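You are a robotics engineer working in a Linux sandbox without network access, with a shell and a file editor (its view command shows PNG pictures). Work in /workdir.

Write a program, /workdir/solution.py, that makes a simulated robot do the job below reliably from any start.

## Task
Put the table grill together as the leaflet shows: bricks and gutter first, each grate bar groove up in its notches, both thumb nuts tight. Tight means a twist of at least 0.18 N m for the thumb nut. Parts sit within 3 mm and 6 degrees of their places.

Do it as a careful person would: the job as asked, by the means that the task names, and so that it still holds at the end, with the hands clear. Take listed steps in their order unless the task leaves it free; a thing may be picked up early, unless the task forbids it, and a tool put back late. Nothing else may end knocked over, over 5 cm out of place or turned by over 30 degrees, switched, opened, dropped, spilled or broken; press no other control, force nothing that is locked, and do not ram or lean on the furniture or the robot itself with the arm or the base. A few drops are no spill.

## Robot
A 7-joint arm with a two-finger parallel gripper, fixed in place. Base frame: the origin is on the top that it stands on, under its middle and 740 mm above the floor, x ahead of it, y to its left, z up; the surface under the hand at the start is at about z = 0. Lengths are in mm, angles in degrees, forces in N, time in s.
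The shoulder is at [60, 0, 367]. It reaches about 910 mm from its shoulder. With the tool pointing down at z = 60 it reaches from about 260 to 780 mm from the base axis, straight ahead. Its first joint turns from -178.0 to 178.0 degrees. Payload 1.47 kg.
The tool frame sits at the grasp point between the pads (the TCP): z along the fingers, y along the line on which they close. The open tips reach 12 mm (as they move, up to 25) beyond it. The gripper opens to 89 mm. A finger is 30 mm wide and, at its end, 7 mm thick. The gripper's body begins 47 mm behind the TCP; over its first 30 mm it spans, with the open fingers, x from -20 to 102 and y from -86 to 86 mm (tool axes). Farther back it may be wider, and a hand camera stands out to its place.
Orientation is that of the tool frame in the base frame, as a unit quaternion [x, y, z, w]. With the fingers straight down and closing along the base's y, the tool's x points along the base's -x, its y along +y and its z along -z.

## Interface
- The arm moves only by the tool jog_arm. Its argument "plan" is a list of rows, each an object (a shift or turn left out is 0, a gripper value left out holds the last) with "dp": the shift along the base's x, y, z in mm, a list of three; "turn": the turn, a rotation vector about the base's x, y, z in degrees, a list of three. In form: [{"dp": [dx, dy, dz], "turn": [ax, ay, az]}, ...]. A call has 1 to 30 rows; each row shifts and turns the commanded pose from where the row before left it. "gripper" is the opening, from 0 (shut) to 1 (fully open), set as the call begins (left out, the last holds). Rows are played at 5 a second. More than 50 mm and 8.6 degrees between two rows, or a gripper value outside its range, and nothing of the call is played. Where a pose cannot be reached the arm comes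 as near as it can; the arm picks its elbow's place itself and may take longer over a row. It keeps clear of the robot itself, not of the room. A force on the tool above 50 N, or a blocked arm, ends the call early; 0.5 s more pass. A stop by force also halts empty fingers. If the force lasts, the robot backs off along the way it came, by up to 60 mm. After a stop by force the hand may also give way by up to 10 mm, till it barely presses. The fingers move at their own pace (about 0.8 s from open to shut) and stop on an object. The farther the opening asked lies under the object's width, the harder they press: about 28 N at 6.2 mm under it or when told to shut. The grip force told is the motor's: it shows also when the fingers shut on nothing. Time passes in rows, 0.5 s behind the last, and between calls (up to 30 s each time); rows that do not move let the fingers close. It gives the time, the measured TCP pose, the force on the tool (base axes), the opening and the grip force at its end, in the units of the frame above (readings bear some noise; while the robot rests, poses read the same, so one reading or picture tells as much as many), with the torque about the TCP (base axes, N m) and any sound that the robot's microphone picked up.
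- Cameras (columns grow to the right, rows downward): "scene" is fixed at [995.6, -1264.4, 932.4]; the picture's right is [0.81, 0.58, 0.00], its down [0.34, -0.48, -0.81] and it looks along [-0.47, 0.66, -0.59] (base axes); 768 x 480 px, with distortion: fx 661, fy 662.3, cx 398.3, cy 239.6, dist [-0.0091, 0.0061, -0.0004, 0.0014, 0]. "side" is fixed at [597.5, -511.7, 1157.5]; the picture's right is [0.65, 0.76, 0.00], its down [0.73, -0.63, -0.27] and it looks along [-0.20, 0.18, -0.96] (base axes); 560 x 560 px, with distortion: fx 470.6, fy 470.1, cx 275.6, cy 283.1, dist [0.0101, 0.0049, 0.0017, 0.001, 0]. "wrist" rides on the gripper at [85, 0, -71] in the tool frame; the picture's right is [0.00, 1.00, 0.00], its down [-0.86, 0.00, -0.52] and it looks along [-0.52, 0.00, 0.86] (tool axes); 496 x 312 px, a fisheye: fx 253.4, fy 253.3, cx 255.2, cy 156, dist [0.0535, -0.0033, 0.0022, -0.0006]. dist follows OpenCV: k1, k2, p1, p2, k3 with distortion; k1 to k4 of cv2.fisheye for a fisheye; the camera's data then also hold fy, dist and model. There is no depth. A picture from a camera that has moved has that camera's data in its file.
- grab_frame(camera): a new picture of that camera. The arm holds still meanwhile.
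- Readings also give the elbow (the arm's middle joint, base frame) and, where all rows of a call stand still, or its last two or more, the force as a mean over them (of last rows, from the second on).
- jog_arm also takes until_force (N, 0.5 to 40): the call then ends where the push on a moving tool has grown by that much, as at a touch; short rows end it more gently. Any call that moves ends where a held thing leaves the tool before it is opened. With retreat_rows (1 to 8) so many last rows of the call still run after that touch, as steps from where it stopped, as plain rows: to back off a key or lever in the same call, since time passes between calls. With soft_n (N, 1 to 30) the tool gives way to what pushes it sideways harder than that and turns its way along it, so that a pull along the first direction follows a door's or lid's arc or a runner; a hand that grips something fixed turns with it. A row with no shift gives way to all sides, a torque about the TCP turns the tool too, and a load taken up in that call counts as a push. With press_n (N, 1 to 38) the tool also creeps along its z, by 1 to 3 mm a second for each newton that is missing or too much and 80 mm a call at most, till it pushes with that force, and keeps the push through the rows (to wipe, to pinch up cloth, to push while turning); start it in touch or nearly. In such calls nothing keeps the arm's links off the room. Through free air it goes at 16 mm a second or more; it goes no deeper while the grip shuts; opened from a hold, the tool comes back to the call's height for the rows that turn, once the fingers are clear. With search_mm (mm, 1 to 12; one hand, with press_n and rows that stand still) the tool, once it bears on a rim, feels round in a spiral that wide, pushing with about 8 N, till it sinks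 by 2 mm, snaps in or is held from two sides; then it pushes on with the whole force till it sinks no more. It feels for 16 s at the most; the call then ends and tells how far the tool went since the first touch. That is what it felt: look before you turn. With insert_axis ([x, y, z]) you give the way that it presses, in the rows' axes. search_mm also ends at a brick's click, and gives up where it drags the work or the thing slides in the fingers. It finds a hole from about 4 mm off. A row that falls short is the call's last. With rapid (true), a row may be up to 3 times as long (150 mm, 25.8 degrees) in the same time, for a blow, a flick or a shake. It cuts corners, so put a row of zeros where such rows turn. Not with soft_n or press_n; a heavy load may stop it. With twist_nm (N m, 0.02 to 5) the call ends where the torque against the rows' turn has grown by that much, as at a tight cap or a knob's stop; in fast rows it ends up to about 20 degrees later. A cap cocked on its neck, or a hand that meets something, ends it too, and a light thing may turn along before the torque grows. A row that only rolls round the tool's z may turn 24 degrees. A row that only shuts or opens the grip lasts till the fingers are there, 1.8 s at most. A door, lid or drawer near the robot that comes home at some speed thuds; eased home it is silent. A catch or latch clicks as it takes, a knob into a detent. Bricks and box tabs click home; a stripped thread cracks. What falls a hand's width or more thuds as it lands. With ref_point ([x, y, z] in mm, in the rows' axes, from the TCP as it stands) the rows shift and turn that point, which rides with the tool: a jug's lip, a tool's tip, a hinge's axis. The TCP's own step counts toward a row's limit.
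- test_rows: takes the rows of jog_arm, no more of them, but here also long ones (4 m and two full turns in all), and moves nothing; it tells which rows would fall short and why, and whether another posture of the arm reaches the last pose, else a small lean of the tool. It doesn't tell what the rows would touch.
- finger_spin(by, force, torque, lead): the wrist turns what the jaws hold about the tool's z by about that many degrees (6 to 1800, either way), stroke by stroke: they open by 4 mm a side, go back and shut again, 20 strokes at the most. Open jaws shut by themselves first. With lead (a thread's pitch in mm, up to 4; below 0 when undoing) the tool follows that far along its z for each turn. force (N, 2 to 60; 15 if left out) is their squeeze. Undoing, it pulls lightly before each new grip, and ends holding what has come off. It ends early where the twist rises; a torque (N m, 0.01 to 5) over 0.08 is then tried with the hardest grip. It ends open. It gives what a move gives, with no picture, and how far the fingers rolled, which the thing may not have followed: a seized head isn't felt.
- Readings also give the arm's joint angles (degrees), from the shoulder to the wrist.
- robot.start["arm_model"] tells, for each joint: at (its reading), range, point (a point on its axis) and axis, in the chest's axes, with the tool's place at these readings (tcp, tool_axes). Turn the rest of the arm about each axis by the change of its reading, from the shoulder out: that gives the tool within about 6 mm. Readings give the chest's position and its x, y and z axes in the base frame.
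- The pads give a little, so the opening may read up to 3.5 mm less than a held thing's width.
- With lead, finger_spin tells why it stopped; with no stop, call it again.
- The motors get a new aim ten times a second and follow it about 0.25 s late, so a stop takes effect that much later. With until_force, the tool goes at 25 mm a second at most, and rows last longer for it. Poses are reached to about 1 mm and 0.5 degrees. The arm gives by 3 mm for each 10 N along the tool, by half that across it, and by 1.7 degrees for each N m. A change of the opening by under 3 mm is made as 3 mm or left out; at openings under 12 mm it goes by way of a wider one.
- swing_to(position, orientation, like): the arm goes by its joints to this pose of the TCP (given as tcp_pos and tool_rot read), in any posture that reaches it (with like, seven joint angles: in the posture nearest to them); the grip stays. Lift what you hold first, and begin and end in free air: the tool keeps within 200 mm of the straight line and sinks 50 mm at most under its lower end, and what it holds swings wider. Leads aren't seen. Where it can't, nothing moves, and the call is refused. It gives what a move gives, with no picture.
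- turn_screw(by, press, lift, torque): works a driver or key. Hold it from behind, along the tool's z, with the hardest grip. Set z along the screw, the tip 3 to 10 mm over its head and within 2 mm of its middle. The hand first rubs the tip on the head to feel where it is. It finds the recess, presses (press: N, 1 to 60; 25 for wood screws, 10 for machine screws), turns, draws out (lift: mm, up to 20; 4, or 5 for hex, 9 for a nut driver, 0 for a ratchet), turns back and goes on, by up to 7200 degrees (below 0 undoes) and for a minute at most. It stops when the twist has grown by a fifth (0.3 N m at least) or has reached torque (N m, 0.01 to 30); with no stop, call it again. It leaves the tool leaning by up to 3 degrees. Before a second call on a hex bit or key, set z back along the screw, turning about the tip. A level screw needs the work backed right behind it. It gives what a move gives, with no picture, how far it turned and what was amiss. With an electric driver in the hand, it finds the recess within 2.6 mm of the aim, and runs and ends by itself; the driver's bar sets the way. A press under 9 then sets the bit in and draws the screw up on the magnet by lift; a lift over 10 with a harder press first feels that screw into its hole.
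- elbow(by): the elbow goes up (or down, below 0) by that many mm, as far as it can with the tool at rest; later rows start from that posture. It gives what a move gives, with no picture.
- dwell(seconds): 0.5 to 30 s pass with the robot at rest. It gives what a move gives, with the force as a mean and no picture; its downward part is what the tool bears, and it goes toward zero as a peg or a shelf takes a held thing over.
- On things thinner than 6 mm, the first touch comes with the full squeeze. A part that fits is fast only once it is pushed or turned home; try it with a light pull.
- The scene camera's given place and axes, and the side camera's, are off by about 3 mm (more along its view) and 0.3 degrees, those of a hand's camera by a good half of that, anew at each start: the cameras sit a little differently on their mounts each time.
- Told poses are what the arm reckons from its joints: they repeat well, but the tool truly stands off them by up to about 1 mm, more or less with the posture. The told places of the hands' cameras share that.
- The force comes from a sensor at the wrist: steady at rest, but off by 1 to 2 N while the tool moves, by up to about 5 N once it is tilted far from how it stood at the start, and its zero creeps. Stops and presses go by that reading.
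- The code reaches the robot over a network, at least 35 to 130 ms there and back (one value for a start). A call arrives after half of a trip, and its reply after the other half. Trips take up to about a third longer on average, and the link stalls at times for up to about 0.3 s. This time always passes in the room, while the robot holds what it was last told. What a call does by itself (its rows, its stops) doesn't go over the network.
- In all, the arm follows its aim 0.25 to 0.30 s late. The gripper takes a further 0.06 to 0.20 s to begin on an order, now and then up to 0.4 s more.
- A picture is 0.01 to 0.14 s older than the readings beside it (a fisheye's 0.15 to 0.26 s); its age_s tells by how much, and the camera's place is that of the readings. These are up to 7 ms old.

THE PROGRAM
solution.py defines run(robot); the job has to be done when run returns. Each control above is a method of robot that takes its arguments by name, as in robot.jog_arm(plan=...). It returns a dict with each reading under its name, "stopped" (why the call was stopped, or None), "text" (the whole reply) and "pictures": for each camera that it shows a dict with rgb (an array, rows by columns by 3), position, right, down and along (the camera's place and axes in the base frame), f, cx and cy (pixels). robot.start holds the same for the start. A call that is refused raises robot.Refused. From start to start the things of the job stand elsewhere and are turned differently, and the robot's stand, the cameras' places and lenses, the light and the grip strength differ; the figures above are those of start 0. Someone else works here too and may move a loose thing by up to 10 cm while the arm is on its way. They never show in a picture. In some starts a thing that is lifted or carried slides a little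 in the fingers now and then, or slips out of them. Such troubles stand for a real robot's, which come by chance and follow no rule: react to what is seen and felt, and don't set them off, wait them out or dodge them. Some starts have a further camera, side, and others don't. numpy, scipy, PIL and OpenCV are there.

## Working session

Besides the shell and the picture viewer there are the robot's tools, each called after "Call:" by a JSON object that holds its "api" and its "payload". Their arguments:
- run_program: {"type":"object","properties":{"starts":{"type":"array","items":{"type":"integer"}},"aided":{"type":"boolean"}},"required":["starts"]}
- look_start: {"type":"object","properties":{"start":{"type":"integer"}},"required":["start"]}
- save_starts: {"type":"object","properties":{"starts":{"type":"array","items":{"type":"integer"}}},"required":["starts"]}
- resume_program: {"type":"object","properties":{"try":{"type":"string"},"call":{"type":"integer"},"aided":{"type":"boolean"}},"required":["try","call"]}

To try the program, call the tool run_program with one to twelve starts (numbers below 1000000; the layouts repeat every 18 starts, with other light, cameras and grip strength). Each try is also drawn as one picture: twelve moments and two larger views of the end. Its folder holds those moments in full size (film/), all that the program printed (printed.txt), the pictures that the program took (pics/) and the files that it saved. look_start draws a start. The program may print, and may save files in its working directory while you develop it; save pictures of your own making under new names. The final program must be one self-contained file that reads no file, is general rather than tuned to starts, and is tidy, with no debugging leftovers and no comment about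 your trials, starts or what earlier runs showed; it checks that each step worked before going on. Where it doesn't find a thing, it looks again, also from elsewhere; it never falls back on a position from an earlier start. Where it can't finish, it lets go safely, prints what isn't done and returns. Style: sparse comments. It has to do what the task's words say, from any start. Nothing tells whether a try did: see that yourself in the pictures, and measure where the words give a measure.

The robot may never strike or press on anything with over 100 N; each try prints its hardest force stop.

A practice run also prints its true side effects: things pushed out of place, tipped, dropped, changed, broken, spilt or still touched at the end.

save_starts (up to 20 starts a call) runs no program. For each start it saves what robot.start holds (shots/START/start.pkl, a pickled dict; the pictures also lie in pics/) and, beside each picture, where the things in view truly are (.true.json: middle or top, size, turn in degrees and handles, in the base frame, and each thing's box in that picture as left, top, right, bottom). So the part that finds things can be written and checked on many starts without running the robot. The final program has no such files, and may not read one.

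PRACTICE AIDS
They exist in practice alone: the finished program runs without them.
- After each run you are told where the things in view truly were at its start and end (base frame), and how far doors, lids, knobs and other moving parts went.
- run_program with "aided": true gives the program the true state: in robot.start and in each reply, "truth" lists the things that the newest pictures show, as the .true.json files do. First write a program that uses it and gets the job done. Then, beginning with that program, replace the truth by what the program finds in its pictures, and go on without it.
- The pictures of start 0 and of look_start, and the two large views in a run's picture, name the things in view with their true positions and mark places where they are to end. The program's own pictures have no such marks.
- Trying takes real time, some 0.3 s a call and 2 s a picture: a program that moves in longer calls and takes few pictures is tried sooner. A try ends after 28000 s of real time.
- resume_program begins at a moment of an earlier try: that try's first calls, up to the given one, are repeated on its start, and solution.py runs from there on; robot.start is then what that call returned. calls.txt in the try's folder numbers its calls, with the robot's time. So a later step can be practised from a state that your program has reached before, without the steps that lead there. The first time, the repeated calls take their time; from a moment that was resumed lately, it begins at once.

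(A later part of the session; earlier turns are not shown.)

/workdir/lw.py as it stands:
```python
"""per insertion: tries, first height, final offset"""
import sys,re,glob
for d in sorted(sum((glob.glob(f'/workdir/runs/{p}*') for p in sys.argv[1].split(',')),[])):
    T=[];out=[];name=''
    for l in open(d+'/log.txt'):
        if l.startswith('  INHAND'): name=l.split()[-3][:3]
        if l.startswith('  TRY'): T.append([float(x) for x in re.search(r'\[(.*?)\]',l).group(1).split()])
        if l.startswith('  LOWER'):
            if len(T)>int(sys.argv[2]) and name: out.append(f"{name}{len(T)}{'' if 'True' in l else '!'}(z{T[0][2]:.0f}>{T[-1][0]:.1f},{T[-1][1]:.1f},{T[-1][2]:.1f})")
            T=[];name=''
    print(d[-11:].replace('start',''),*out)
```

Call:
{"api": "run_program", "payload": {"starts": [80,81,82,83,84,85,86,87,88,89]}}

```text
start 80: the program ran to its end; ended at 1164 s after 705 calls; force stops 0; side effects: tg grip1 on the floor; picture: runs/048_start80/film.png
truly, at the start (base frame, mm): grill firebox middle [257.0, -318.0, 58.0], turned 87.0 degrees; firebrick middle [444.0, -474.0, 11.0], turned 164.0 degrees; firebrick middle [439.0, -379.0, 11.0], turned 172.0 degrees; firebrick middle [436.0, -287.0, 11.0], turned -174.0 degrees; fat gutter middle [336.0, 101.0, 11.0], turned 180.0 degrees; notched rail middle [311.0, -68.0, 20.0], turned -178.0 degrees; notched rail middle [310.0, -23.0, 20.0], turned -178.0 degrees; wind shield middle [309.0, 23.0, 50.0], turned -178.0 degrees; grate bar middle [444.0, -635.0, 18.0], turned 177.0 degrees; grate bar middle [408.0, -633.0, 18.0], turned 177.0 degrees; grate bar middle [372.0, -631.0, 18.0], turned 177.0 degrees; grate bar middle [336.0, -629.0, 18.0], turned 177.0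 degrees; grate bar middle [300.0, -627.0, 18.0], turned 177.0 degrees; grate bar middle [264.0, -626.0, 18.0], turned 177.0 degrees; grate bar middle [228.0, -624.0, 18.0], turned 177.0 degrees; grate bar middle [192.0, -622.0, 18.0], turned 177.0 degrees
truly, at the end (base frame, mm): grill firebox middle [257.0, -318.0, 58.0], turned 87.0 degrees; firebrick middle [237.0, -317.0, 40.0], turned 87.0 degrees; firebrick middle [232.0, -396.0, 40.0], turned -93.0 degrees; firebrick middle [241.0, -238.0, 40.0], turned 87.0 degrees; fat gutter middle [353.0, -323.0, 57.0], turned 87.0 degrees; notched rail middle [301.0, -320.0, 79.0], turned 87.0 degrees; notched rail middle [211.0, -315.0, 79.0], turned 87.0 degrees; wind shield middle [149.0, -313.0, 109.0], turned 87.0 degrees; grate bar middle [251.0, -422.0, 90.0], turned 86.0 degrees; grate bar middle [252.0, -393.0, 90.0], turned 87.0 degrees; grate bar middle [253.0, -363.0, 90.0], turned 87.0 degrees; grate bar middle [256.0, -333.0, 90.0], turned 87.0 degrees; grate bar middle [257.0, -302.0, 90.0], turned 87.0 degrees; grate bar middle [259.0, -273.0, 90.0], turned -93.0 degrees; grate bar middle [260.0, -243.0, 90.0], turned -93.0 degrees; grate bar middle [262.0, -212.0, 90.0], turned -93.0 degrees
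, in install
    raise Trouble(f"no {kind.name} was found")
<run_path>.Trouble: no handle was found

[0, 0, 0, 0, 0, 1, 2]

start 81: the program ran to its end; ended at 1155 s after 538 calls; force stops 0; side effects: none; picture: runs/048_start81/film.png
truly, at the start (base frame, mm): grill firebox middle [267.0, -287.0, 58.0], turned 89.0 degrees; firebrick middle [469.0, -464.0, 11.0], turned -176.0 degrees; firebrick middle [440.0, -389.0, 11.0], turned 178.0 degrees; firebrick middle [477.0, -295.0, 11.0], turned 164.0 degrees; fat gutter middle [297.0, 107.0, 11.0], turned 178.0 degrees; notched rail middle [310.0, -57.0, 20.0], turned -177.0 degrees; notched rail middle [308.0, -12.0, 20.0], turned -177.0 degrees; wind shield middle [306.0, 33.0, 50.0], turned -177.0 degrees; grate bar middle [434.0, -624.0, 18.0], turned 176.0 degrees; grate bar middle [399.0, -622.0, 18.0], turned 176.0 degrees; grate bar middle [363.0, -620.0, 18.0], turned 176.0 degrees; grate bar middle [327.0, -617.0, 18.0], turned 176.0 degrees; grate bar middle [291.0, -615.0, 18.0], turned 176.0 degrees; grate bar middle [255.0, -613.0, 18.0], turned 176.0 degrees; grate bar middle [219.0, -611.0, 18.0], turned 176.0 degrees; grate bar middle [183.0, -608.0, 18.0], turned 176.0 degrees
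truly, at the end (base frame, mm): grill firebox middle [267.0, -287.0, 58.0], turned 89.0 degrees; firebrick middle [247.0, -287.0, 40.0], turned -91.0 degrees; firebrick middle [246.0, -366.0, 40.0], turned -90.0 degrees; firebrick middle [247.0, -208.0, 40.0], turned 90.0 degrees; fat gutter middle [363.0, -288.0, 57.0], turned 90.0 degrees; notched rail middle [311.0, -287.0, 79.0], turned 89.0 degrees; notched rail middle [222.0, -287.0, 79.0], turned 89.0 degrees; wind shield middle [159.0, -286.0, 109.0], turned 90.0 degrees; grate bar middle [266.0, -392.0, 90.0], turned 90.0 degrees; grate bar middle [267.0, -362.0, 90.0], turned 90.0 degrees; grate bar middle [267.0, -332.0, 90.0], turned 89.0 degrees; grate bar middle [267.0, -302.0, 90.0], turned 90.0 degrees; grate bar middle [268.0, -272.0, 90.0], turned 90.0 degrees; grate bar middle [267.0, -242.0, 90.0], turned -91.0 degrees; grate bar middle [268.0, -212.0, 90.0], turned -91.0 degrees; grate bar middle [268.0, -182.0, 90.0], turned -90.0 degrees
[0, 0, 0, 0, 0, 0, 0]

start 82: the program ran to its end; ended at 1114 s after 513 calls; force stops 0; side effects: none; picture: runs/048_start82/film.png
truly, at the start (base frame, mm): grill firebox middle [330.0, -292.0, 58.0], turned 89.0 degrees; firebrick middle [514.0, -478.0, 11.0], turned -158.0 degrees; firebrick middle [511.0, -387.0, 11.0], turned 172.0 degrees; firebrick middle [524.0, -301.0, 11.0], turned -169.0 degrees; fat gutter middle [349.0, 110.0, 11.0], turned 177.0 degrees; notched rail middle [303.0, -59.0, 20.0], turned 175.0 degrees; notched rail middle [307.0, -14.0, 20.0], turned 175.0 degrees; wind shield middle [311.0, 31.0, 50.0], turned 175.0 degrees; grate bar middle [446.0, -637.0, 18.0], turned 174.0 degrees; grate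 bar middle [410.0, -633.0, 18.0], turned 174.0 degrees; grate bar middle [374.0, -630.0, 18.0], turned 174.0 degrees; grate bar middle [339.0, -626.0, 18.0], turned 174.0 degrees; grate bar middle [303.0, -622.0, 18.0], turned 174.0 degrees; grate bar middle [267.0, -619.0, 18.0], turned 174.0 degrees; grate bar middle [231.0, -615.0, 18.0], turned 174.0 degrees; grate bar middle [195.0, -612.0, 18.0], turned 174.0 degrees
truly, at the end (base frame, mm): grill firebox middle [330.0, -292.0, 58.0], turned 89.0 degrees; firebrick middle [310.0, -293.0, 40.0], turned -91.0 degrees; firebrick middle [308.0, -371.0, 40.0], turned -91.0 degrees; firebrick middle [311.0, -214.0, 40.0], turned 89.0 degrees; fat gutter middle [426.0, -294.0, 57.0], turned -91.0 degrees; notched rail middle [374.0, -293.0, 79.0], turned 89.0 degrees; notched rail middle [285.0, -292.0, 79.0], turned 89.0 degrees; wind shield middle [224.0, -292.0, 109.0], turned 89.0 degrees; grate bar middle [328.0, -398.0, 90.0], turned 89.0 degrees; grate bar middle [328.0, -367.0, 90.0], turned 89.0 degrees; grate bar middle [329.0, -338.0, 90.0], turned 89.0 degrees; grate bar middle [329.0, -308.0, 90.0], turned 89.0 degrees; grate bar middle [331.0, -277.0, 90.0], turned 89.0 degrees; grate bar middle [331.0, -248.0, 90.0], turned -91.0 degrees; grate bar middle [331.0, -218.0, 90.0], turned -91.0 degrees; grate bar middle [331.0, -188.0, 90.0], turned -91.0 degrees
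[0, 0, 0, 0, 0, 0, 0]

start 83: the program ran to its end; ended at 1227 s after 595 calls; force stops 0; side effects: none; picture: runs/048_start83/film.png
truly, at the start (base frame, mm): grill firebox middle [248.0, -364.0, 58.0], turned 87.0 degrees; firebrick middle [455.0, -505.0, 11.0], turned -178.0 degrees; firebrick middle [432.0, -425.0, 11.0], turned -171.0 degrees; firebrick middle [470.0, -341.0, 11.0], turned 175.0 degrees; fat gutter middle [346.0, 50.0, 11.0], turned 175.0 degrees; notched rail middle [271.0, -118.0, 20.0], turned -174.0 degrees; notched rail middle [267.0, -74.0, 20.0], turned -174.0 degrees; wind shield middle [262.0, -28.0, 50.0], turned -174.0 degrees; grate bar middle [407.0, -667.0, 18.0], turned -180.0 degrees; grate bar middle [371.0, -667.0, 18.0], turned -180.0 degrees; grate bar middle [335.0, -668.0, 18.0], turned -180.0 degrees; grate bar middle [299.0, -668.0, 18.0], turned -180.0 degrees; grate bar middle [263.0, -668.0, 18.0], turned -180.0 degrees; grate bar middle [227.0, -668.0, 18.0], turned -180.0 degrees; grate bar middle [191.0, -669.0, 18.0], turned -180.0 degrees; grate bar middle [155.0, -669.0, 18.0], turned -180.0 degrees
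truly, at the end (base frame, mm): grill firebox middle [247.0, -364.0, 58.0], turned 87.0 degrees; firebrick middle [227.0, -364.0, 40.0], turned 87.0 degrees; firebrick middle [223.0, -441.0, 40.0], turned -93.0 degrees; firebrick middle [231.0, -284.0, 40.0], turned 87.0 degrees; fat gutter middle [344.0, -369.0, 57.0], turned 87.0 degrees; notched rail middle [292.0, -366.0, 79.0], turned 87.0 degrees; notched rail middle [202.0, -361.0, 79.0], turned 87.0 degrees; wind shield middle [140.0, -358.0, 109.0], turned 87.0 degrees; grate bar middle [241.0, -469.0, 90.0], turned 87.0 degrees; grate bar middle [242.0, -439.0, 90.0], turned 87.0 degrees; grate bar middle [244.0, -409.0, 90.0], turned 87.0 degrees; grate bar middle [245.0, -379.0, 90.0], turned 87.0 degrees; grate bar middle [248.0, -349.0, 90.0], turned 87.0 degrees; grate bar middle [250.0, -319.0, 90.0], turned -94.0 degrees; grate bar middle [251.0, -289.0, 90.0], turned -94.0 degrees; grate bar middle [253.0, -259.0, 90.0], turned -93.0 degrees
[0, 0, 0, 0, 0, 0, 0]

start 84: the program ran to its end; ended at 1180 s after 509 calls; force stops 0; side effects: none; picture: runs/048_start84/film.png
truly, at the start (base frame, mm): grill firebox middle [267.0, -361.0, 58.0], turned 101.0 degrees; firebrick middle [468.0, -519.0, 11.0], turned 177.0 degrees; firebrick middle [474.0, -428.0, 11.0], turned -179.0 degrees; firebrick middle [469.0, -335.0, 11.0], turned -172.0 degrees; fat gutter middle [243.0, 25.0, 11.0], turned 179.0 degrees; notched rail middle [309.0, -122.0, 20.0], turned 174.0 degrees; notched rail middle [314.0, -77.0, 20.0], turned 174.0 degrees; wind shield middle [319.0, -32.0, 50.0], turned 174.0 degrees; grate bar middle [399.0, -674.0, 18.0], turned -175.0 degrees;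 grate bar middle [364.0, -677.0, 18.0], turned -175.0 degrees; grate bar middle [328.0, -680.0, 18.0], turned -175.0 degrees; grate bar middle [292.0, -683.0, 18.0], turned -175.0 degrees; grate bar middle [256.0, -686.0, 18.0], turned -175.0 degrees; grate bar middle [220.0, -689.0, 18.0], turned -175.0 degrees; grate bar middle [184.0, -692.0, 18.0], turned -175.0 degrees; grate bar middle [148.0, -695.0, 18.0], turned -175.0 degrees
truly, at the end (base frame, mm): grill firebox middle [267.0, -361.0, 58.0], turned 101.0 degrees; firebrick middle [247.0, -366.0, 40.0], turned 100.0 degrees; firebrick middle [261.0, -442.0, 40.0], turned -79.0 degrees; firebrick middle [232.0, -288.0, 40.0], turned 100.0 degrees; fat gutter middle [361.0, -343.0, 57.0], turned 101.0 degrees; notched rail middle [311.0, -353.0, 79.0], turned 101.0 degrees; notched rail middle [223.0, -370.0, 79.0], turned 101.0 degrees; wind shield middle [162.0, -382.0, 109.0], turned 101.0 degrees; grate bar middle [286.0, -465.0, 90.0], turned 101.0 degrees; grate bar middle [281.0, -435.0, 90.0], turned 101.0 degrees; grate bar middle [276.0, -406.0, 90.0], turned 101.0 degrees; grate bar middle [270.0, -377.0, 90.0], turned 101.0 degrees; grate bar middle [264.0, -347.0, 90.0], turned 101.0 degrees; grate bar middle [258.0, -318.0, 90.0], turned 101.0 degrees; grate bar middle [252.0, -288.0, 90.0], turned -79.0 degrees; grate bar middle [246.0, -258.0, 90.0], turned -79.0 degrees
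[0, 0, 0, 0, 0, 0, 0]

start 85: the program ran to its end; ended at 1180 s after 524 calls; force stops 0; side effects: none; picture: runs/048_start85/film.png
truly, at the start (base frame, mm): grill firebox middle [274.0, -320.0, 58.0], turned 89.0 degrees; firebrick middle [462.0, -479.0, 11.0], turned -173.0 degrees; firebrick middle [486.0, -388.0, 11.0], turned 174.0 degrees; firebrick middle [470.0, -287.0, 11.0], turned -169.0 degrees; fat gutter middle [274.0, 118.0, 11.0], turned 178.0 degrees; notched rail middle [320.0, -79.0, 20.0], turned 171.0 degrees; notched rail middle [327.0, -34.0, 20.0], turned 171.0 degrees; wind shield middle [334.0, 11.0, 50.0], turned 171.0 degrees; grate bar middle [496.0, -637.0, 18.0], turned -179.0 degrees; grate bar middle [460.0, -638.0, 18.0], turned -179.0 degrees; grate bar middle [424.0, -639.0, 18.0], turned -179.0 degrees; grate bar middle [388.0, -640.0, 18.0], turned -179.0 degrees; grate bar middle [352.0, -641.0, 18.0], turned -179.0 degrees; grate bar middle [316.0, -642.0, 18.0], turned -179.0 degrees; grate bar middle [280.0, -643.0, 18.0], turned -179.0 degrees; grate bar middle [244.0, -644.0, 18.0], turned -179.0 degrees
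truly, at the end (base frame, mm): grill firebox middle [274.0, -320.0, 58.0], turned 89.0 degrees; firebrick middle [254.0, -320.0, 40.0], turned -92.0 degrees; firebrick middle [252.0, -398.0, 40.0], turned -91.0 degrees; firebrick middle [256.0, -241.0, 40.0], turned 89.0 degrees; fat gutter middle [371.0, -323.0, 57.0], turned -91.0 degrees; notched rail middle [319.0, -321.0, 79.0], turned 89.0 degrees; notched rail middle [229.0, -319.0, 79.0], turned 89.0 degrees; wind shield middle [168.0, -317.0, 109.0], turned 89.0 degrees; grate bar middle [272.0, -425.0, 90.0], turned 89.0 degrees; grate bar middle [272.0, -395.0, 90.0], turned 89.0 degrees; grate bar middle [273.0, -365.0, 90.0], turned 89.0 degrees; grate bar middle [275.0, -335.0, 90.0], turned 89.0 degrees; grate bar middle [274.0, -305.0, 90.0], turned 89.0 degrees; grate bar middle [276.0, -275.0, 90.0], turned -92.0 degrees; grate bar middle [276.0, -245.0, 90.0], turned -92.0 degrees; grate bar middle [277.0, -216.0, 90.0], turned -91.0 degrees
[0, 0, 0, 0, 0, 0, 0]

start 86: the program ran to its end; ended at 1253 s after 595 calls; force stops 0; side effects: none; picture: runs/048_start86/film.png
truly, at the start (base frame, mm): grill firebox middle [278.0, -290.0, 58.0], turned 88.0 degrees; firebrick middle [492.0, -469.0, 11.0], turned 177.0 degrees; firebrick middle [483.0, -368.0, 11.0], turned -177.0 degrees; firebrick middle [461.0, -290.0, 11.0], turned -175.0 degrees; fat gutter middle [281.0, 89.0, 11.0], turned -179.0 degrees; notched rail middle [267.0, -59.0, 20.0], turned 177.0 degrees; notched rail middle [269.0, -14.0, 20.0], turned 177.0 degrees; wind shield middle [271.0, 32.0, 50.0], turned 177.0 degrees; grate bar middle [397.0, -586.0, 18.0], turned -176.0 degrees;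 grate bar middle [361.0, -588.0, 18.0], turned -176.0 degrees; grate bar middle [325.0, -591.0, 18.0], turned -176.0 degrees; grate bar middle [289.0, -593.0, 18.0], turned -176.0 degrees; grate bar middle [253.0, -596.0, 18.0], turned -176.0 degrees; grate bar middle [217.0, -598.0, 18.0], turned -176.0 degrees; grate bar middle [181.0, -601.0, 18.0], turned -176.0 degrees; grate bar middle [145.0, -603.0, 18.0], turned -176.0 degrees
truly, at the end (base frame, mm): grill firebox middle [278.0, -290.0, 58.0], turned 89.0 degrees; firebrick middle [257.0, -290.0, 40.0], turned 89.0 degrees; firebrick middle [255.0, -368.0, 40.0], turned -91.0 degrees; firebrick middle [259.0, -211.0, 40.0], turned 89.0 degrees; fat gutter middle [374.0, -293.0, 57.0], turned 89.0 degrees; notched rail middle [322.0, -291.0, 79.0], turned 89.0 degrees; notched rail middle [233.0, -289.0, 79.0], turned 89.0 degrees; wind shield middle [171.0, -287.0, 109.0], turned 89.0 degrees; grate bar middle [274.0, -395.0, 90.0], turned 89.0 degrees; grate bar middle [275.0, -366.0, 90.0], turned 89.0 degrees; grate bar middle [277.0, -335.0, 90.0], turned -91.0 degrees; grate bar middle [278.0, -305.0, 90.0], turned -91.0 degrees; grate bar middle [279.0, -275.0, 90.0], turned -91.0 degrees; grate bar middle [279.0, -245.0, 90.0], turned -91.0 degrees; grate bar middle [279.0, -215.0, 90.0], turned -91.0 degrees; grate bar middle [281.0, -185.0, 90.0], turned -91.0 degrees
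[0, 0, 0, 0, 0, 0, 0]

start 87: the program ran to its end; ended at 973 s after 515 calls; force stops 0; side effects: none; picture: runs/048_start87/film.png
truly, at the start (base frame, mm): grill firebox middle [255.0, -345.0, 58.0], turned 89.0 degrees; firebrick middle [458.0, -508.0, 11.0], turned 178.0 degrees; firebrick middle [491.0, -425.0, 11.0], turned -172.0 degrees; firebrick middle [436.0, -343.0, 11.0], turned 166.0 degrees; fat gutter middle [345.0, 49.0, 11.0], turned -178.0 degrees; notched rail middle [303.0, -113.0, 20.0], turned -177.0 degrees; notched rail middle [300.0, -68.0, 20.0], turned -177.0 degrees; wind shield middle [298.0, -22.0, 50.0], turned -177.0 degrees; grate bar middle [428.0, -695.0, 18.0], turned 169.0 degrees; grate bar middle [392.0, -688.0, 18.0], turned 169.0 degrees; grate bar middle [357.0, -681.0, 18.0], turned 169.0 degrees; grate bar middle [322.0, -674.0, 18.0], turned 169.0 degrees; grate bar middle [286.0, -667.0, 18.0], turned 169.0 degrees; grate bar middle [251.0, -661.0, 18.0], turned 169.0 degrees; grate bar middle [216.0, -654.0, 18.0], turned 169.0 degrees; grate bar middle [180.0, -647.0, 18.0], turned 169.0 degrees
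truly, at the end (base frame, mm): grill firebox middle [255.0, -345.0, 58.0], turned 89.0 degrees; firebrick middle [235.0, -346.0, 40.0], turned 89.0 degrees; firebrick middle [233.0, -423.0, 40.0], turned -91.0 degrees; firebrick middle [236.0, -266.0, 40.0], turned 89.0 degrees; fat gutter middle [350.0, -347.0, 57.0], turned 89.0 degrees; notched rail middle [299.0, -346.0, 79.0], turned 89.0 degrees; notched rail middle [209.0, -344.0, 79.0], turned 89.0 degrees; wind shield middle [148.0, -343.0, 109.0], turned 89.0 degrees; grate bar middle [252.0, -450.0, 90.0], turned 89.0 degrees; grate bar middle [253.0, -420.0, 90.0], turned 89.0 degrees; grate bar middle [253.0, -390.0, 90.0], turned 89.0 degrees; grate bar middle [255.0, -360.0, 90.0], turned 89.0 degrees; grate bar middle [255.0, -330.0, 90.0], turned 89.0 degrees; grate bar middle [256.0, -300.0, 90.0], turned 89.0 degrees; grate bar middle [257.0, -270.0, 90.0], turned -91.0 degrees; grate bar middle [257.0, -240.0, 90.0], turned -91.0 degrees
   raise Trouble("a thumb nut did not get tight")
<run_path>.Trouble: a thumb nut did not get tight

[0, 0, 0, 0, 0, 0, 2]

start 88: the program ran to its end; ended at 1155 s after 516 calls; force stops 0; side effects: none; picture: runs/048_start88/film.png
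truly, at the start (base frame, mm): grill firebox middle [258.0, -308.0, 58.0], turned 85.0 degrees; firebrick middle [479.0, -471.0, 11.0], turned 175.0 degrees; firebrick middle [464.0, -384.0, 11.0], turned 160.0 degrees; firebrick middle [486.0, -290.0, 11.0], turned 178.0 degrees; fat gutter middle [274.0, 100.0, 11.0], turned -172.0 degrees; notched rail middle [329.0, -67.0, 20.0], turned 179.0 degrees; notched rail middle [330.0, -22.0, 20.0], turned 179.0 degrees; wind shield middle [330.0, 23.0, 50.0], turned 179.0 degrees; grate bar middle [402.0, -619.0, 18.0], turned -180.0 degrees; grate bar middle [366.0, -619.0, 18.0], turned -180.0 degrees; grate bar middle [330.0, -620.0, 18.0], turned -180.0 degrees; grate bar middle [294.0, -620.0, 18.0], turned -180.0 degrees; grate bar middle [258.0, -620.0, 18.0], turned -180.0 degrees; grate bar middle [222.0, -620.0, 18.0], turned -180.0 degrees; grate bar middle [186.0, -621.0, 18.0], turned -180.0 degrees; grate bar middle [150.0, -621.0, 18.0], turned -180.0 degrees
truly, at the end (base frame, mm): grill firebox middle [258.0, -308.0, 58.0], turned 85.0 degrees; firebrick middle [237.0, -307.0, 40.0], turned 86.0 degrees; firebrick middle [231.0, -385.0, 40.0], turned -94.0 degrees; firebrick middle [243.0, -228.0, 40.0], turned 86.0 degrees; fat gutter middle [353.0, -315.0, 57.0], turned 86.0 degrees; notched rail middle [302.0, -311.0, 79.0], turned 86.0 degrees; notched rail middle [213.0, -304.0, 79.0], turned 86.0 degrees; wind shield middle [150.0, -300.0, 109.0], turned 85.0 degrees; grate bar middle [250.0, -413.0, 90.0], turned 86.0 degrees; grate bar middle [252.0, -383.0, 90.0], turned 86.0 degrees; grate bar middle [254.0, -353.0, 90.0], turned 86.0 degrees; grate bar middle [257.0, -323.0, 90.0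], turned 86.0 degrees; grate bar middle [258.0, -293.0, 90.0], turned -94.0 degrees; grate bar middle [261.0, -263.0, 90.0], turned -94.0 degrees; grate bar middle [263.0, -233.0, 90.0], turned -94.0 degrees; grate bar middle [266.0, -203.0, 90.0], turned -94.0 degrees
[0, 0, 0, 0, 0, 0, 0]

start 89: the program ran to its end; ended at 1377 s after 619 calls; force stops 0; side effects: none; picture: runs/048_start89/film.png
truly, at the start (base frame, mm): grill firebox middle [275.0, -308.0, 58.0], turned 95.0 degrees; firebrick middle [487.0, -475.0, 11.0], turned 173.0 degrees; firebrick middle [462.0, -384.0, 11.0], turned 170.0 degrees; firebrick middle [488.0, -284.0, 11.0], turned -173.0 degrees; fat gutter middle [303.0, 95.0, 11.0], turned 174.0 degrees; notched rail middle [293.0, -68.0, 20.0], turned -178.0 degrees; notched rail middle [291.0, -23.0, 20.0], turned -178.0 degrees; wind shield middle [290.0, 23.0, 50.0], turned -178.0 degrees; grate bar middle [398.0, -613.0, 18.0], turned -174.0 degrees; grate bar middle [362.0, -617.0, 18.0], turned -174.0 degrees; grate bar middle [326.0, -621.0, 18.0], turned -174.0 degrees; grate bar middle [290.0, -625.0, 18.0], turned -174.0 degrees; grate bar middle [255.0, -629.0, 18.0], turned -174.0 degrees; grate bar middle [219.0, -632.0, 18.0], turned -174.0 degrees; grate bar middle [183.0, -636.0, 18.0], turned -174.0 degrees; grate bar middle [147.0, -640.0, 18.0], turned -174.0 degrees
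truly, at the end (base frame, mm): grill firebox middle [275.0, -308.0, 58.0], turned 95.0 degrees; firebrick middle [254.0, -310.0, 40.0], turned 95.0 degrees; firebrick middle [262.0, -388.0, 40.0], turned -85.0 degrees; firebrick middle [248.0, -232.0, 40.0], turned 95.0 degrees; fat gutter middle [370.0, -300.0, 57.0], turned 95.0 degrees; notched rail middle [320.0, -304.0, 79.0], turned 95.0 degrees; notched rail middle [230.0, -313.0, 79.0], turned 95.0 degrees; wind shield middle [168.0, -319.0, 109.0], turned 95.0 degrees; grate bar middle [283.0, -413.0, 90.0], turned 95.0 degrees; grate bar middle [282.0, -383.0, 90.0], turned 95.0 degrees; grate bar middle [278.0, -353.0, 90.0], turned 95.0 degrees; grate bar middle [276.0, -323.0, 90.0], turned 95.0 degrees; grate bar middle [273.0, -294.0, 90.0], turned -85.0 degrees; grate bar middle [271.0, -264.0, 90.0], turned -85.0 degrees; grate bar middle [268.0, -233.0, 90.0], turned -85.0 degrees; grate bar middle [265.0, -204.0, 90.0], turned -85.0 degrees
[0, 0, 0, 0, 0, 0, 0]
```

```bash
cd /workdir; python dr.py 048; python lw.py 048 2; sed -n '/DONE wind/,$p' runs/048_start87/log.txt | sed -n '/plan thumb/,$p' | grep -v "search\|refine thumb nut share 0\.[0-4]" | cut -c1-210 | head -50
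```

```text
048_start80
  ok  <slip> 570:handle s*7
048_start81

048_start82

048_start83

048_start84

048_start85

048_start86

048_start87

048_start88

048_start89
  ok  <slip> 96:firebrick S(258,-230,43,t8) T S(433,-348,11,t0) <slip> 145:firebrick S
  ok  <slip> 212:rail S(294,-67,20,t1)
  ok  <slip> 327:bar S(328,-621,20,t1)
  ok  <slip> 371:bar S(296,-626,20,t0)
failed, ok [0, 5]
048_80 bar12(z3>-1.1,0.8,2.5) shi53(z7>0.1,0.1,8.1)
048_81 gut6(z12>-1.6,-0.0,-0.1) rai12(z23>0.7,1.1,4.8) bar3(z6>0.4,0.0,0.1) bar3(z6>0.4,-0.5,-0.2) shi5(z34>1.4,-0.1,0.9)
048_82 rai7(z22>-0.0,1.2,0.2)
048_83 gut7(z12>0.7,-0.9,4.0) rai3(z21>0.6,-0.1,0.7) rai20(z22>0.7,0.3,0.2) bar4(z7>0.1,-0.8,0.5) shi5(z34>1.2,0.3,0.1) nut11(z17>0.8,-0.8,6.7)
048_84
048_85 gut7(z11>-0.6,0.2,0.8)
048_86 fir5(z7>-0.9,0.4,-0.5) gut7(z12>0.3,-1.0,-0.1) rai4(z23>-0.9,-0.4,5.1) shi19(z35>2.3,-0.8,0.8) han7(z40>-1.0,-0.4,0.6) nut4(z16>-0.6,-0.0,6.8)
048_87 rai3(z20>0.2,-0.1,-0.8) rai4(z12>0.1,-0.4,5.8) shi10(z35>1.6,-0.8,1.0)
048_88 gut5(z12>-0.8,-0.8,0.1) rai3(z17>0.2,0.3,1.0) bar3(z7>-0.3,-0.1,0.0) shi3(z34>0.2,0.2,0.1) han5(z39>-0.0,-1.2,0.4) nut3(z16>0.1,0.1,8.3)
048_89 fir5(z6>0.9,0.4,-1.1)
  plan thumb nut grip 0 take psi -0 give psi -1
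    #477 t=793.2 jog_arm 3 {'gripper': 0.43355855855855857} p=[263.2, -181.1, 190.1] w=38.9/0.1 F=[-0.1, 0.2, -0.1] M=[-0.03, -0.02, -0.03] 
    #478 t=797.4 swing_to 0 {} p=[420.4, -219.7, 184.0] w=38.9/0.1 F=[-0.3, -0.1, -0.4] M=[0.02, -0.06, -0.03] J=[-28   5  -4 138   0  38 -32] 
    #479 t=798.4 jog_arm 2 {} p=[420.3, -219.7, 184.0] w=38.9/0.0 F=[-0.2, 0.0, -0.3] M=[0.0, -0.03, -0.03] 
  LOOK 480 aim error [-0.23  0.15  0.03  0.11  0.34  0.11]
  refine thumb nut share 0.96 change [ 0.14  0.13  0.   -0.    0.    0.  ] at [ 420.67 -219.72    0.  ] -0.00
    #481 t=804.4 jog_arm 26 {'until_force': 8} p=[420.5, -220.0, 59.2] w=38.9/0.0 F=[0.0, 0.1, 0.0] M=[-0.02, -0.01, -0.03] 
    #482 t=805.5 jog_arm 2 {} p=[420.4, -219.9, 59.3] w=38.9/0.0 F=[0.0, 0.0, -0.2] M=[-0.01, -0.01, -0.03] 
  LOOK 483 aim error [-0.27 -0.18  0.33  0.    0.34  0.23]
  refine thumb nut share 0.81 change [-0.41  0.01  0.    0.   -0.    0.  ] at [ 420.26 -219.71    0.  ] 0.00
  THERE thumb nut True
    #484 t=808.3 jog_arm 10 {'until_force': 5} p=[420.7, -219.9, 28.7] w=38.9/0.0 F=[-0.3, 0.2, 0.0] M=[-0.03, -0.05, -0.03] 
    #485 t=809.9 jog_arm 3 {'gripper': 0.0} p=[420.7, -219.7, 29.4] w=26.9/28.0 F=[-0.5, 0.4, 0.3] M=[-0.04, -0.05, -0.03] 
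    #486 t=811.2 jog_arm 3 {} p=[420.6, -219.8, 53.3] w=26.9/28.1 F=[0.0, 0.0, -0.8] M=[0.01, -0.01, -0.03] 
    #487 t=812.8 jog_arm 5 {} p=[420.2, -220.0, 184.3] w=26.9/27.7 F=[-0.3, 0.1, -0.9] M=[-0.01, -0.05, -0.03] 
  HELD True
    #488 t=815.3 swing_to 0 {} p=[231.0, -508.1, 190.5] w=26.9/27.9 F=[-0.2, 0.1, -0.9] M=[-0.01, -0.04, -0.03] J=[-70  22  -1 112   1  46 -70] 
    #489 t=817.1 jog_arm 2 {} p=[229.7, -508.5, 190.4] w=26.9/27.6 F=[-0.2, -0.2, -0.8] M=[0.04, -0.04, -0.03] 
  LOOK 490 aim error [ 0.45  0.17 -0.45  0.08  0.09  0.09]
  refine thumb nut share 0.54 change [-0.    0.19 -0.49 -0.01 -0.01 -0.  ] at [ 229.61 -508.63  161.49] -1.37
  INHAND thumb nut 0 lifted
  refine box share 0.66 change [ 0.03  0.36  0.   -0.   -0.    0.11] at [ 233.02 -345.09   -0.05] 88.64
    #491 t=818.3 jog_arm 1 {} p=[229.8, -508.4, 164.7] w=26.9/28.0 F=[-0.4, 0.3, -0.6] M=[-0.04, -0.07, -0.04] 
    #492 t=819.9 jog_arm 5 {'until_force': 2} p=[228.9, -508.6, 152.4] w=26.9/28.0 F=[-0.4, 0.0, -0.8] M=[0.0, -0.07, -0.03] 
    #493 t=825.0 jog_arm 30 {'until_force': 1.5} p=[229.4, -508.2, 135.6] w=26.9/27.4 F=[0.0, 0.5, -1.2] M=[-0.02, -0.05, -0.01] stopped in row 22: the force on the tool changed by as much as was ask
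  TRY uvz [ 0.26 -0.17  6.85] rot [ 0.11 -0.07  0.1 ] F [ 0.5   0.01 -1.2 ] M [-0.05  0.02 -0.01]
  LOWER True 1
    TEXT None
    #494 t=877.0 finger_spin 0 {'by': 900, 'torque': 0.26, 'lead': 1} p=[229.4, -508.6, 137.4] w=40.3/0.0 F=[-0.2, -0.1, -0.4] M=[0.01, -0.05, -0.03]  fingers rolled=900.0 strokes=6
    #495 t=877.9 jog_arm 1 {} p=[229.4, -508.6, 137.4] w=40.3/0.1 F=[-0.1, -0.1, -0.3] M=[0.01, -0.03, -0.02] 
    TEXT the grip shut on nothing
    #496 t=945.8 finger_spin 0 {'by': 900, 'torque': 0.26, 'lead': 1} p=[230.8, -509.7, 142.1] w=0.0/22.9 F=[-0.4, 0.0, -0.1] M=[0.0, -0.08, -0.03] the grip shut on nothing fingers rolled=800.0 strokes=5
    #497 t=946.7 jog_arm 1 {} p=[230.8, -509.7, 142.1] w=0.0/22.3 F=[-0.3, 0.1, -0.1] M=[-0.02, -0.06, -0.03] 
    TEXT the jaws are shut, and hold nothing
    #498 t=948.8 finger_spin 0 {'by': 900, 'torque': 0.26, 'lead': 1} p=[230.8, -509.7, 142.1] w=0.0/22.4 F=[-0.3, 0.0, 0.1] M=[-0.01, -0.06, -0.03] the jaws are shut, and hold nothing fingers rolled=0.0 stroke
    #499 t=949.7 jog_arm 1 {} p=[230.8, -509.6, 142.1] w=0.0/22.9 F=[-0.3, -0.1, -0.2] M=[0.01, -0.07, -0.02] 
    TEXT the jaws are shut, and hold nothing
    #500 t=951.8 finger_spin 0 {'by': 900, 'torque': 0.26, 'lead': 1} p=[230.8, -509.7, 142.1] w=0.0/22.4 F=[-0.2, 0.0, 0.1] M=[-0.01, -0.04, -0.03] the jaws are shut, and hold nothing fingers rolled=0.0 stroke
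    #501 t=952.7 jog_arm 1 {} p=[230.8, -509.7, 142.1] w=0.0/23.0 F=[-0.3, 0.1, -0.1] M=[-0.02, -0.06, -0.03] 
    TEXT the jaws are shut, and hold nothing
    #502 t=954.8 finger_spin 0 {'by': 900, 'torque': 0.26, 'lead': 1} p=[230.8, -509.7, 142.1] w=0.0/22.4 F=[-0.4, 0.4, 0.0] M=[-0.06, -0.07, -0.03] the jaws are shut, and hold nothing fingers rolled=0.0 stroke
    #503 t=955.7 jog_arm 1 {} p=[230.8, -509.7, 142.1] w=0.0/22.7 F=[-0.2, 0.0, -0.1] M=[-0.01, -0.04, -0.03] 
    TEXT the jaws are shut, and hold nothing
    #504 t=957.8 finger_spin 0 {'by': 900, 'torque': 0.26, 'lead': 1} p=[230.8, -509.7, 142.1] w=0.0/22.2 F=[-0.5, 0.0, -0.1] M=[0.0, -0.08, -0.03] the jaws are shut, and hold nothing fingers rolled=0.0 strokes
    #505 t=958.7 jog_arm 1 {} p=[230.8, -509.7, 142.1] w=0.0/23.2 F=[-0.4, 0.1, -0.2] M=[-0.02, -0.07, -0.03] 
    TEXT the jaws are shut, and hold nothing
    #506 t=960.8 finger_spin 0 {'by': 900, 'torque': 0.26, 'lead': 1} p=[230.8, -509.7, 142.1] w=0.0/22.5 F=[-0.4, -0.1, -0.2] M=[0.01, -0.07, -0.03] the jaws are shut, and hold nothing fingers rolled=0.0 strok
    #507 t=961.7 jog_arm 1 {} p=[230.8, -509.7, 142.1] w=0.0/22.8 F=[-0.3, 0.2, -0.1] M=[-0.03, -0.06, -0.03] 
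    TEXT the jaws are shut, and hold nothing
    #508 t=963.9 finger_spin 0 {'by': 900, 'torque': 0.26, 'lead': 1} p=[230.8, -509.7, 142.1] w=0.0/22.8 F=[-0.5, -0.1, -0.1] M=[0.01, -0.08, -0.03] the jaws are shut, and hold nothing fingers rolled=0.0 strok
```

```bash
cd /workdir; sed -n '/DONE wind/,/FELL/p' runs/048_start80/log.txt | grep -v "search\|refine handle share 0\.[0-4]" | cut -c1-190 | tail -42
```

```text
DONE wind shield call 559 real 1166
  plan handle grip 0 take psi -88 give psi 177
    #560 t=905.2 jog_arm 3 {'gripper': 0.42792792792792794} p=[147.7, -341.4, 249.3] w=37.7/0.0 F=[0.5, -0.8, 0.6] M=[0.1, 0.08, 0.0] 
    #561 t=907.3 swing_to 0 {} p=[499.9, -117.8, 188.7] w=37.7/0.0 F=[0.6, -0.7, 0.5] M=[0.1, 0.09, 0.0] J=[-23  10   8 130  -2  40  75] 
    #562 t=908.5 jog_arm 2 {} p=[499.9, -117.9, 188.7] w=37.7/0.2 F=[0.7, -0.8, 0.5] M=[0.1, 0.1, 0.0] J=[-23  10   8 130  -2  40  75] 
  LOOK 563 aim error [-0.    0.31 -0.32 -0.08  0.08  0.19]
  refine handle share 0.88 change [ 0.3   0.19 -0.   -0.   -0.    0.02] at [ 500.1 -118.5   -0. ] -88.39
    #564 t=914.6 jog_arm 26 {'until_force': 8} p=[499.8, -118.0, 64.3] w=37.7/0.0 F=[0.8, -0.8, 0.7] M=[0.11, 0.13, 0.01] J=[-20  28   5 131  -6  22  78] 
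    #565 t=915.7 jog_arm 2 {} p=[499.6, -117.8, 64.3] w=37.7/0.1 F=[0.6, -0.9, 0.7] M=[0.13, 0.1, 0.01] J=[-20  28   5 131  -6  22  78] 
  LOOK 566 aim error [-0.5   0.7   0.28 -0.08  0.08  0.17]
  refine handle share 0.89 change [-0.31 -0.29  0.    0.    0.   -0.01] at [ 499.8  -118.21    0.  ] -88.40
  THERE handle True
    #567 t=918.6 jog_arm 10 {'until_force': 5} p=[499.9, -118.2, 34.7] w=37.7/0.1 F=[0.7, -0.8, 0.5] M=[0.1, 0.11, 0.01] J=[-19  33   4 130  -7  18  78] 
    #568 t=920.3 jog_arm 3 {'gripper': 0.0} p=[500.0, -118.1, 34.7] w=23.9/27.7 F=[0.7, -0.8, 0.7] M=[0.14, 0.09, 0.0] J=[-19  33   4 130  -7  18  78] 
    #569 t=921.6 jog_arm 3 {} p=[499.3, -118.6, 57.9] w=23.9/28.4 F=[0.7, -0.6, 0.1] M=[0.09, 0.11, 0.0] J=[-20  29   4 131  -6  21  78] 
    #570 t=923.3 jog_arm 5 {} p=[499.8, -118.4, 190.1] w=0.0/22.9 F=[0.8, -0.9, 0.8] M=[0.13, 0.11, 0.01] J=[-21   9   6 130  -2  40  74] stopped in row 5: the held thing left the tool; the 
FELL 570 handle from [ 500. -119.  155.]
```

```bash
cd /workdir; ls; wc -l src/*.py; cat mk.sh mkf.sh
```

```text
ba.py
base.py
bench.pkl
bench.py
bench_old.pkl
bias.py
boxF.pkl
boxfit.pkl
boxfit_old.pkl
cal.pkl
cand.pkl
cand.py
cp.py
dbox.py
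dd.py
dev.py
dimfit.py
disc.pkl
disc2.pkl
dr.py
e1.py
e2.py
e3.py
e4.py
e5.py
ed.py
ev.py
fg.py
final_032.py
fp.py
geo.py
ghosts.pkl
ghosts.py
he0.npy
hr.py
ih.py
ih2.py
ins.py
lean.py
lean2.py
lg.py
lw.py
mk.sh
mkf.sh
mkx.sh
mont.py
ms.py
mv.py
nn.py
nn.txt
nn2.py
nv.py
off.py
pics
pl.py
rect.py
reg.py
rs.py
runs
rv.py
sc.log
sc.pkl
sc.py
sc_old.pkl
se.pkl
se.py
se.txt
seg.py
shots
sl.pkl
sl.py
slides.py
sm.py
sn.py
solution.py
sq.py
sr.py
src
src_old020
src_old023
src_old025
src_old027
src_old028
src_old030
src_old031
src_old032
src_old037
src_old038
src_old044
src_old046
st.py
start0
sv.py
t.py
t2.py
t3.py
tg.py
tg2.py
tgt.npy
tq.py
tr.py
up.py
v
v1.py
vd.py
vw.py
x.py
   184 src/a_geometry.py
   307 src/b_models.py
   124 src/c_arm.py
   225 src/d_vision.py
   295 src/d_wfallen.py
   755 src/e_job.py
    14 src/f_run.py
    23 src/p_drag.py
   190 src/t_debug.py
    16 src/t_survey.py
     8 src/x1.py
  2141 total
#!/bin/bash
# mk.sh upto [resume state]
cd /workdir; cat src/[a-g]_*.py src/t_debug.py > solution.py; echo "UPTO=$1; RESUME='$2'; $3" >> solution.py; python -c "import ast;ast.parse(open('solution.py').read())"
#!/bin/bash
cd /workdir; cat src/[a-g]_*.py > solution.py; python -c "import ast;ast.parse(open('solution.py').read())"; wc solution.py
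```

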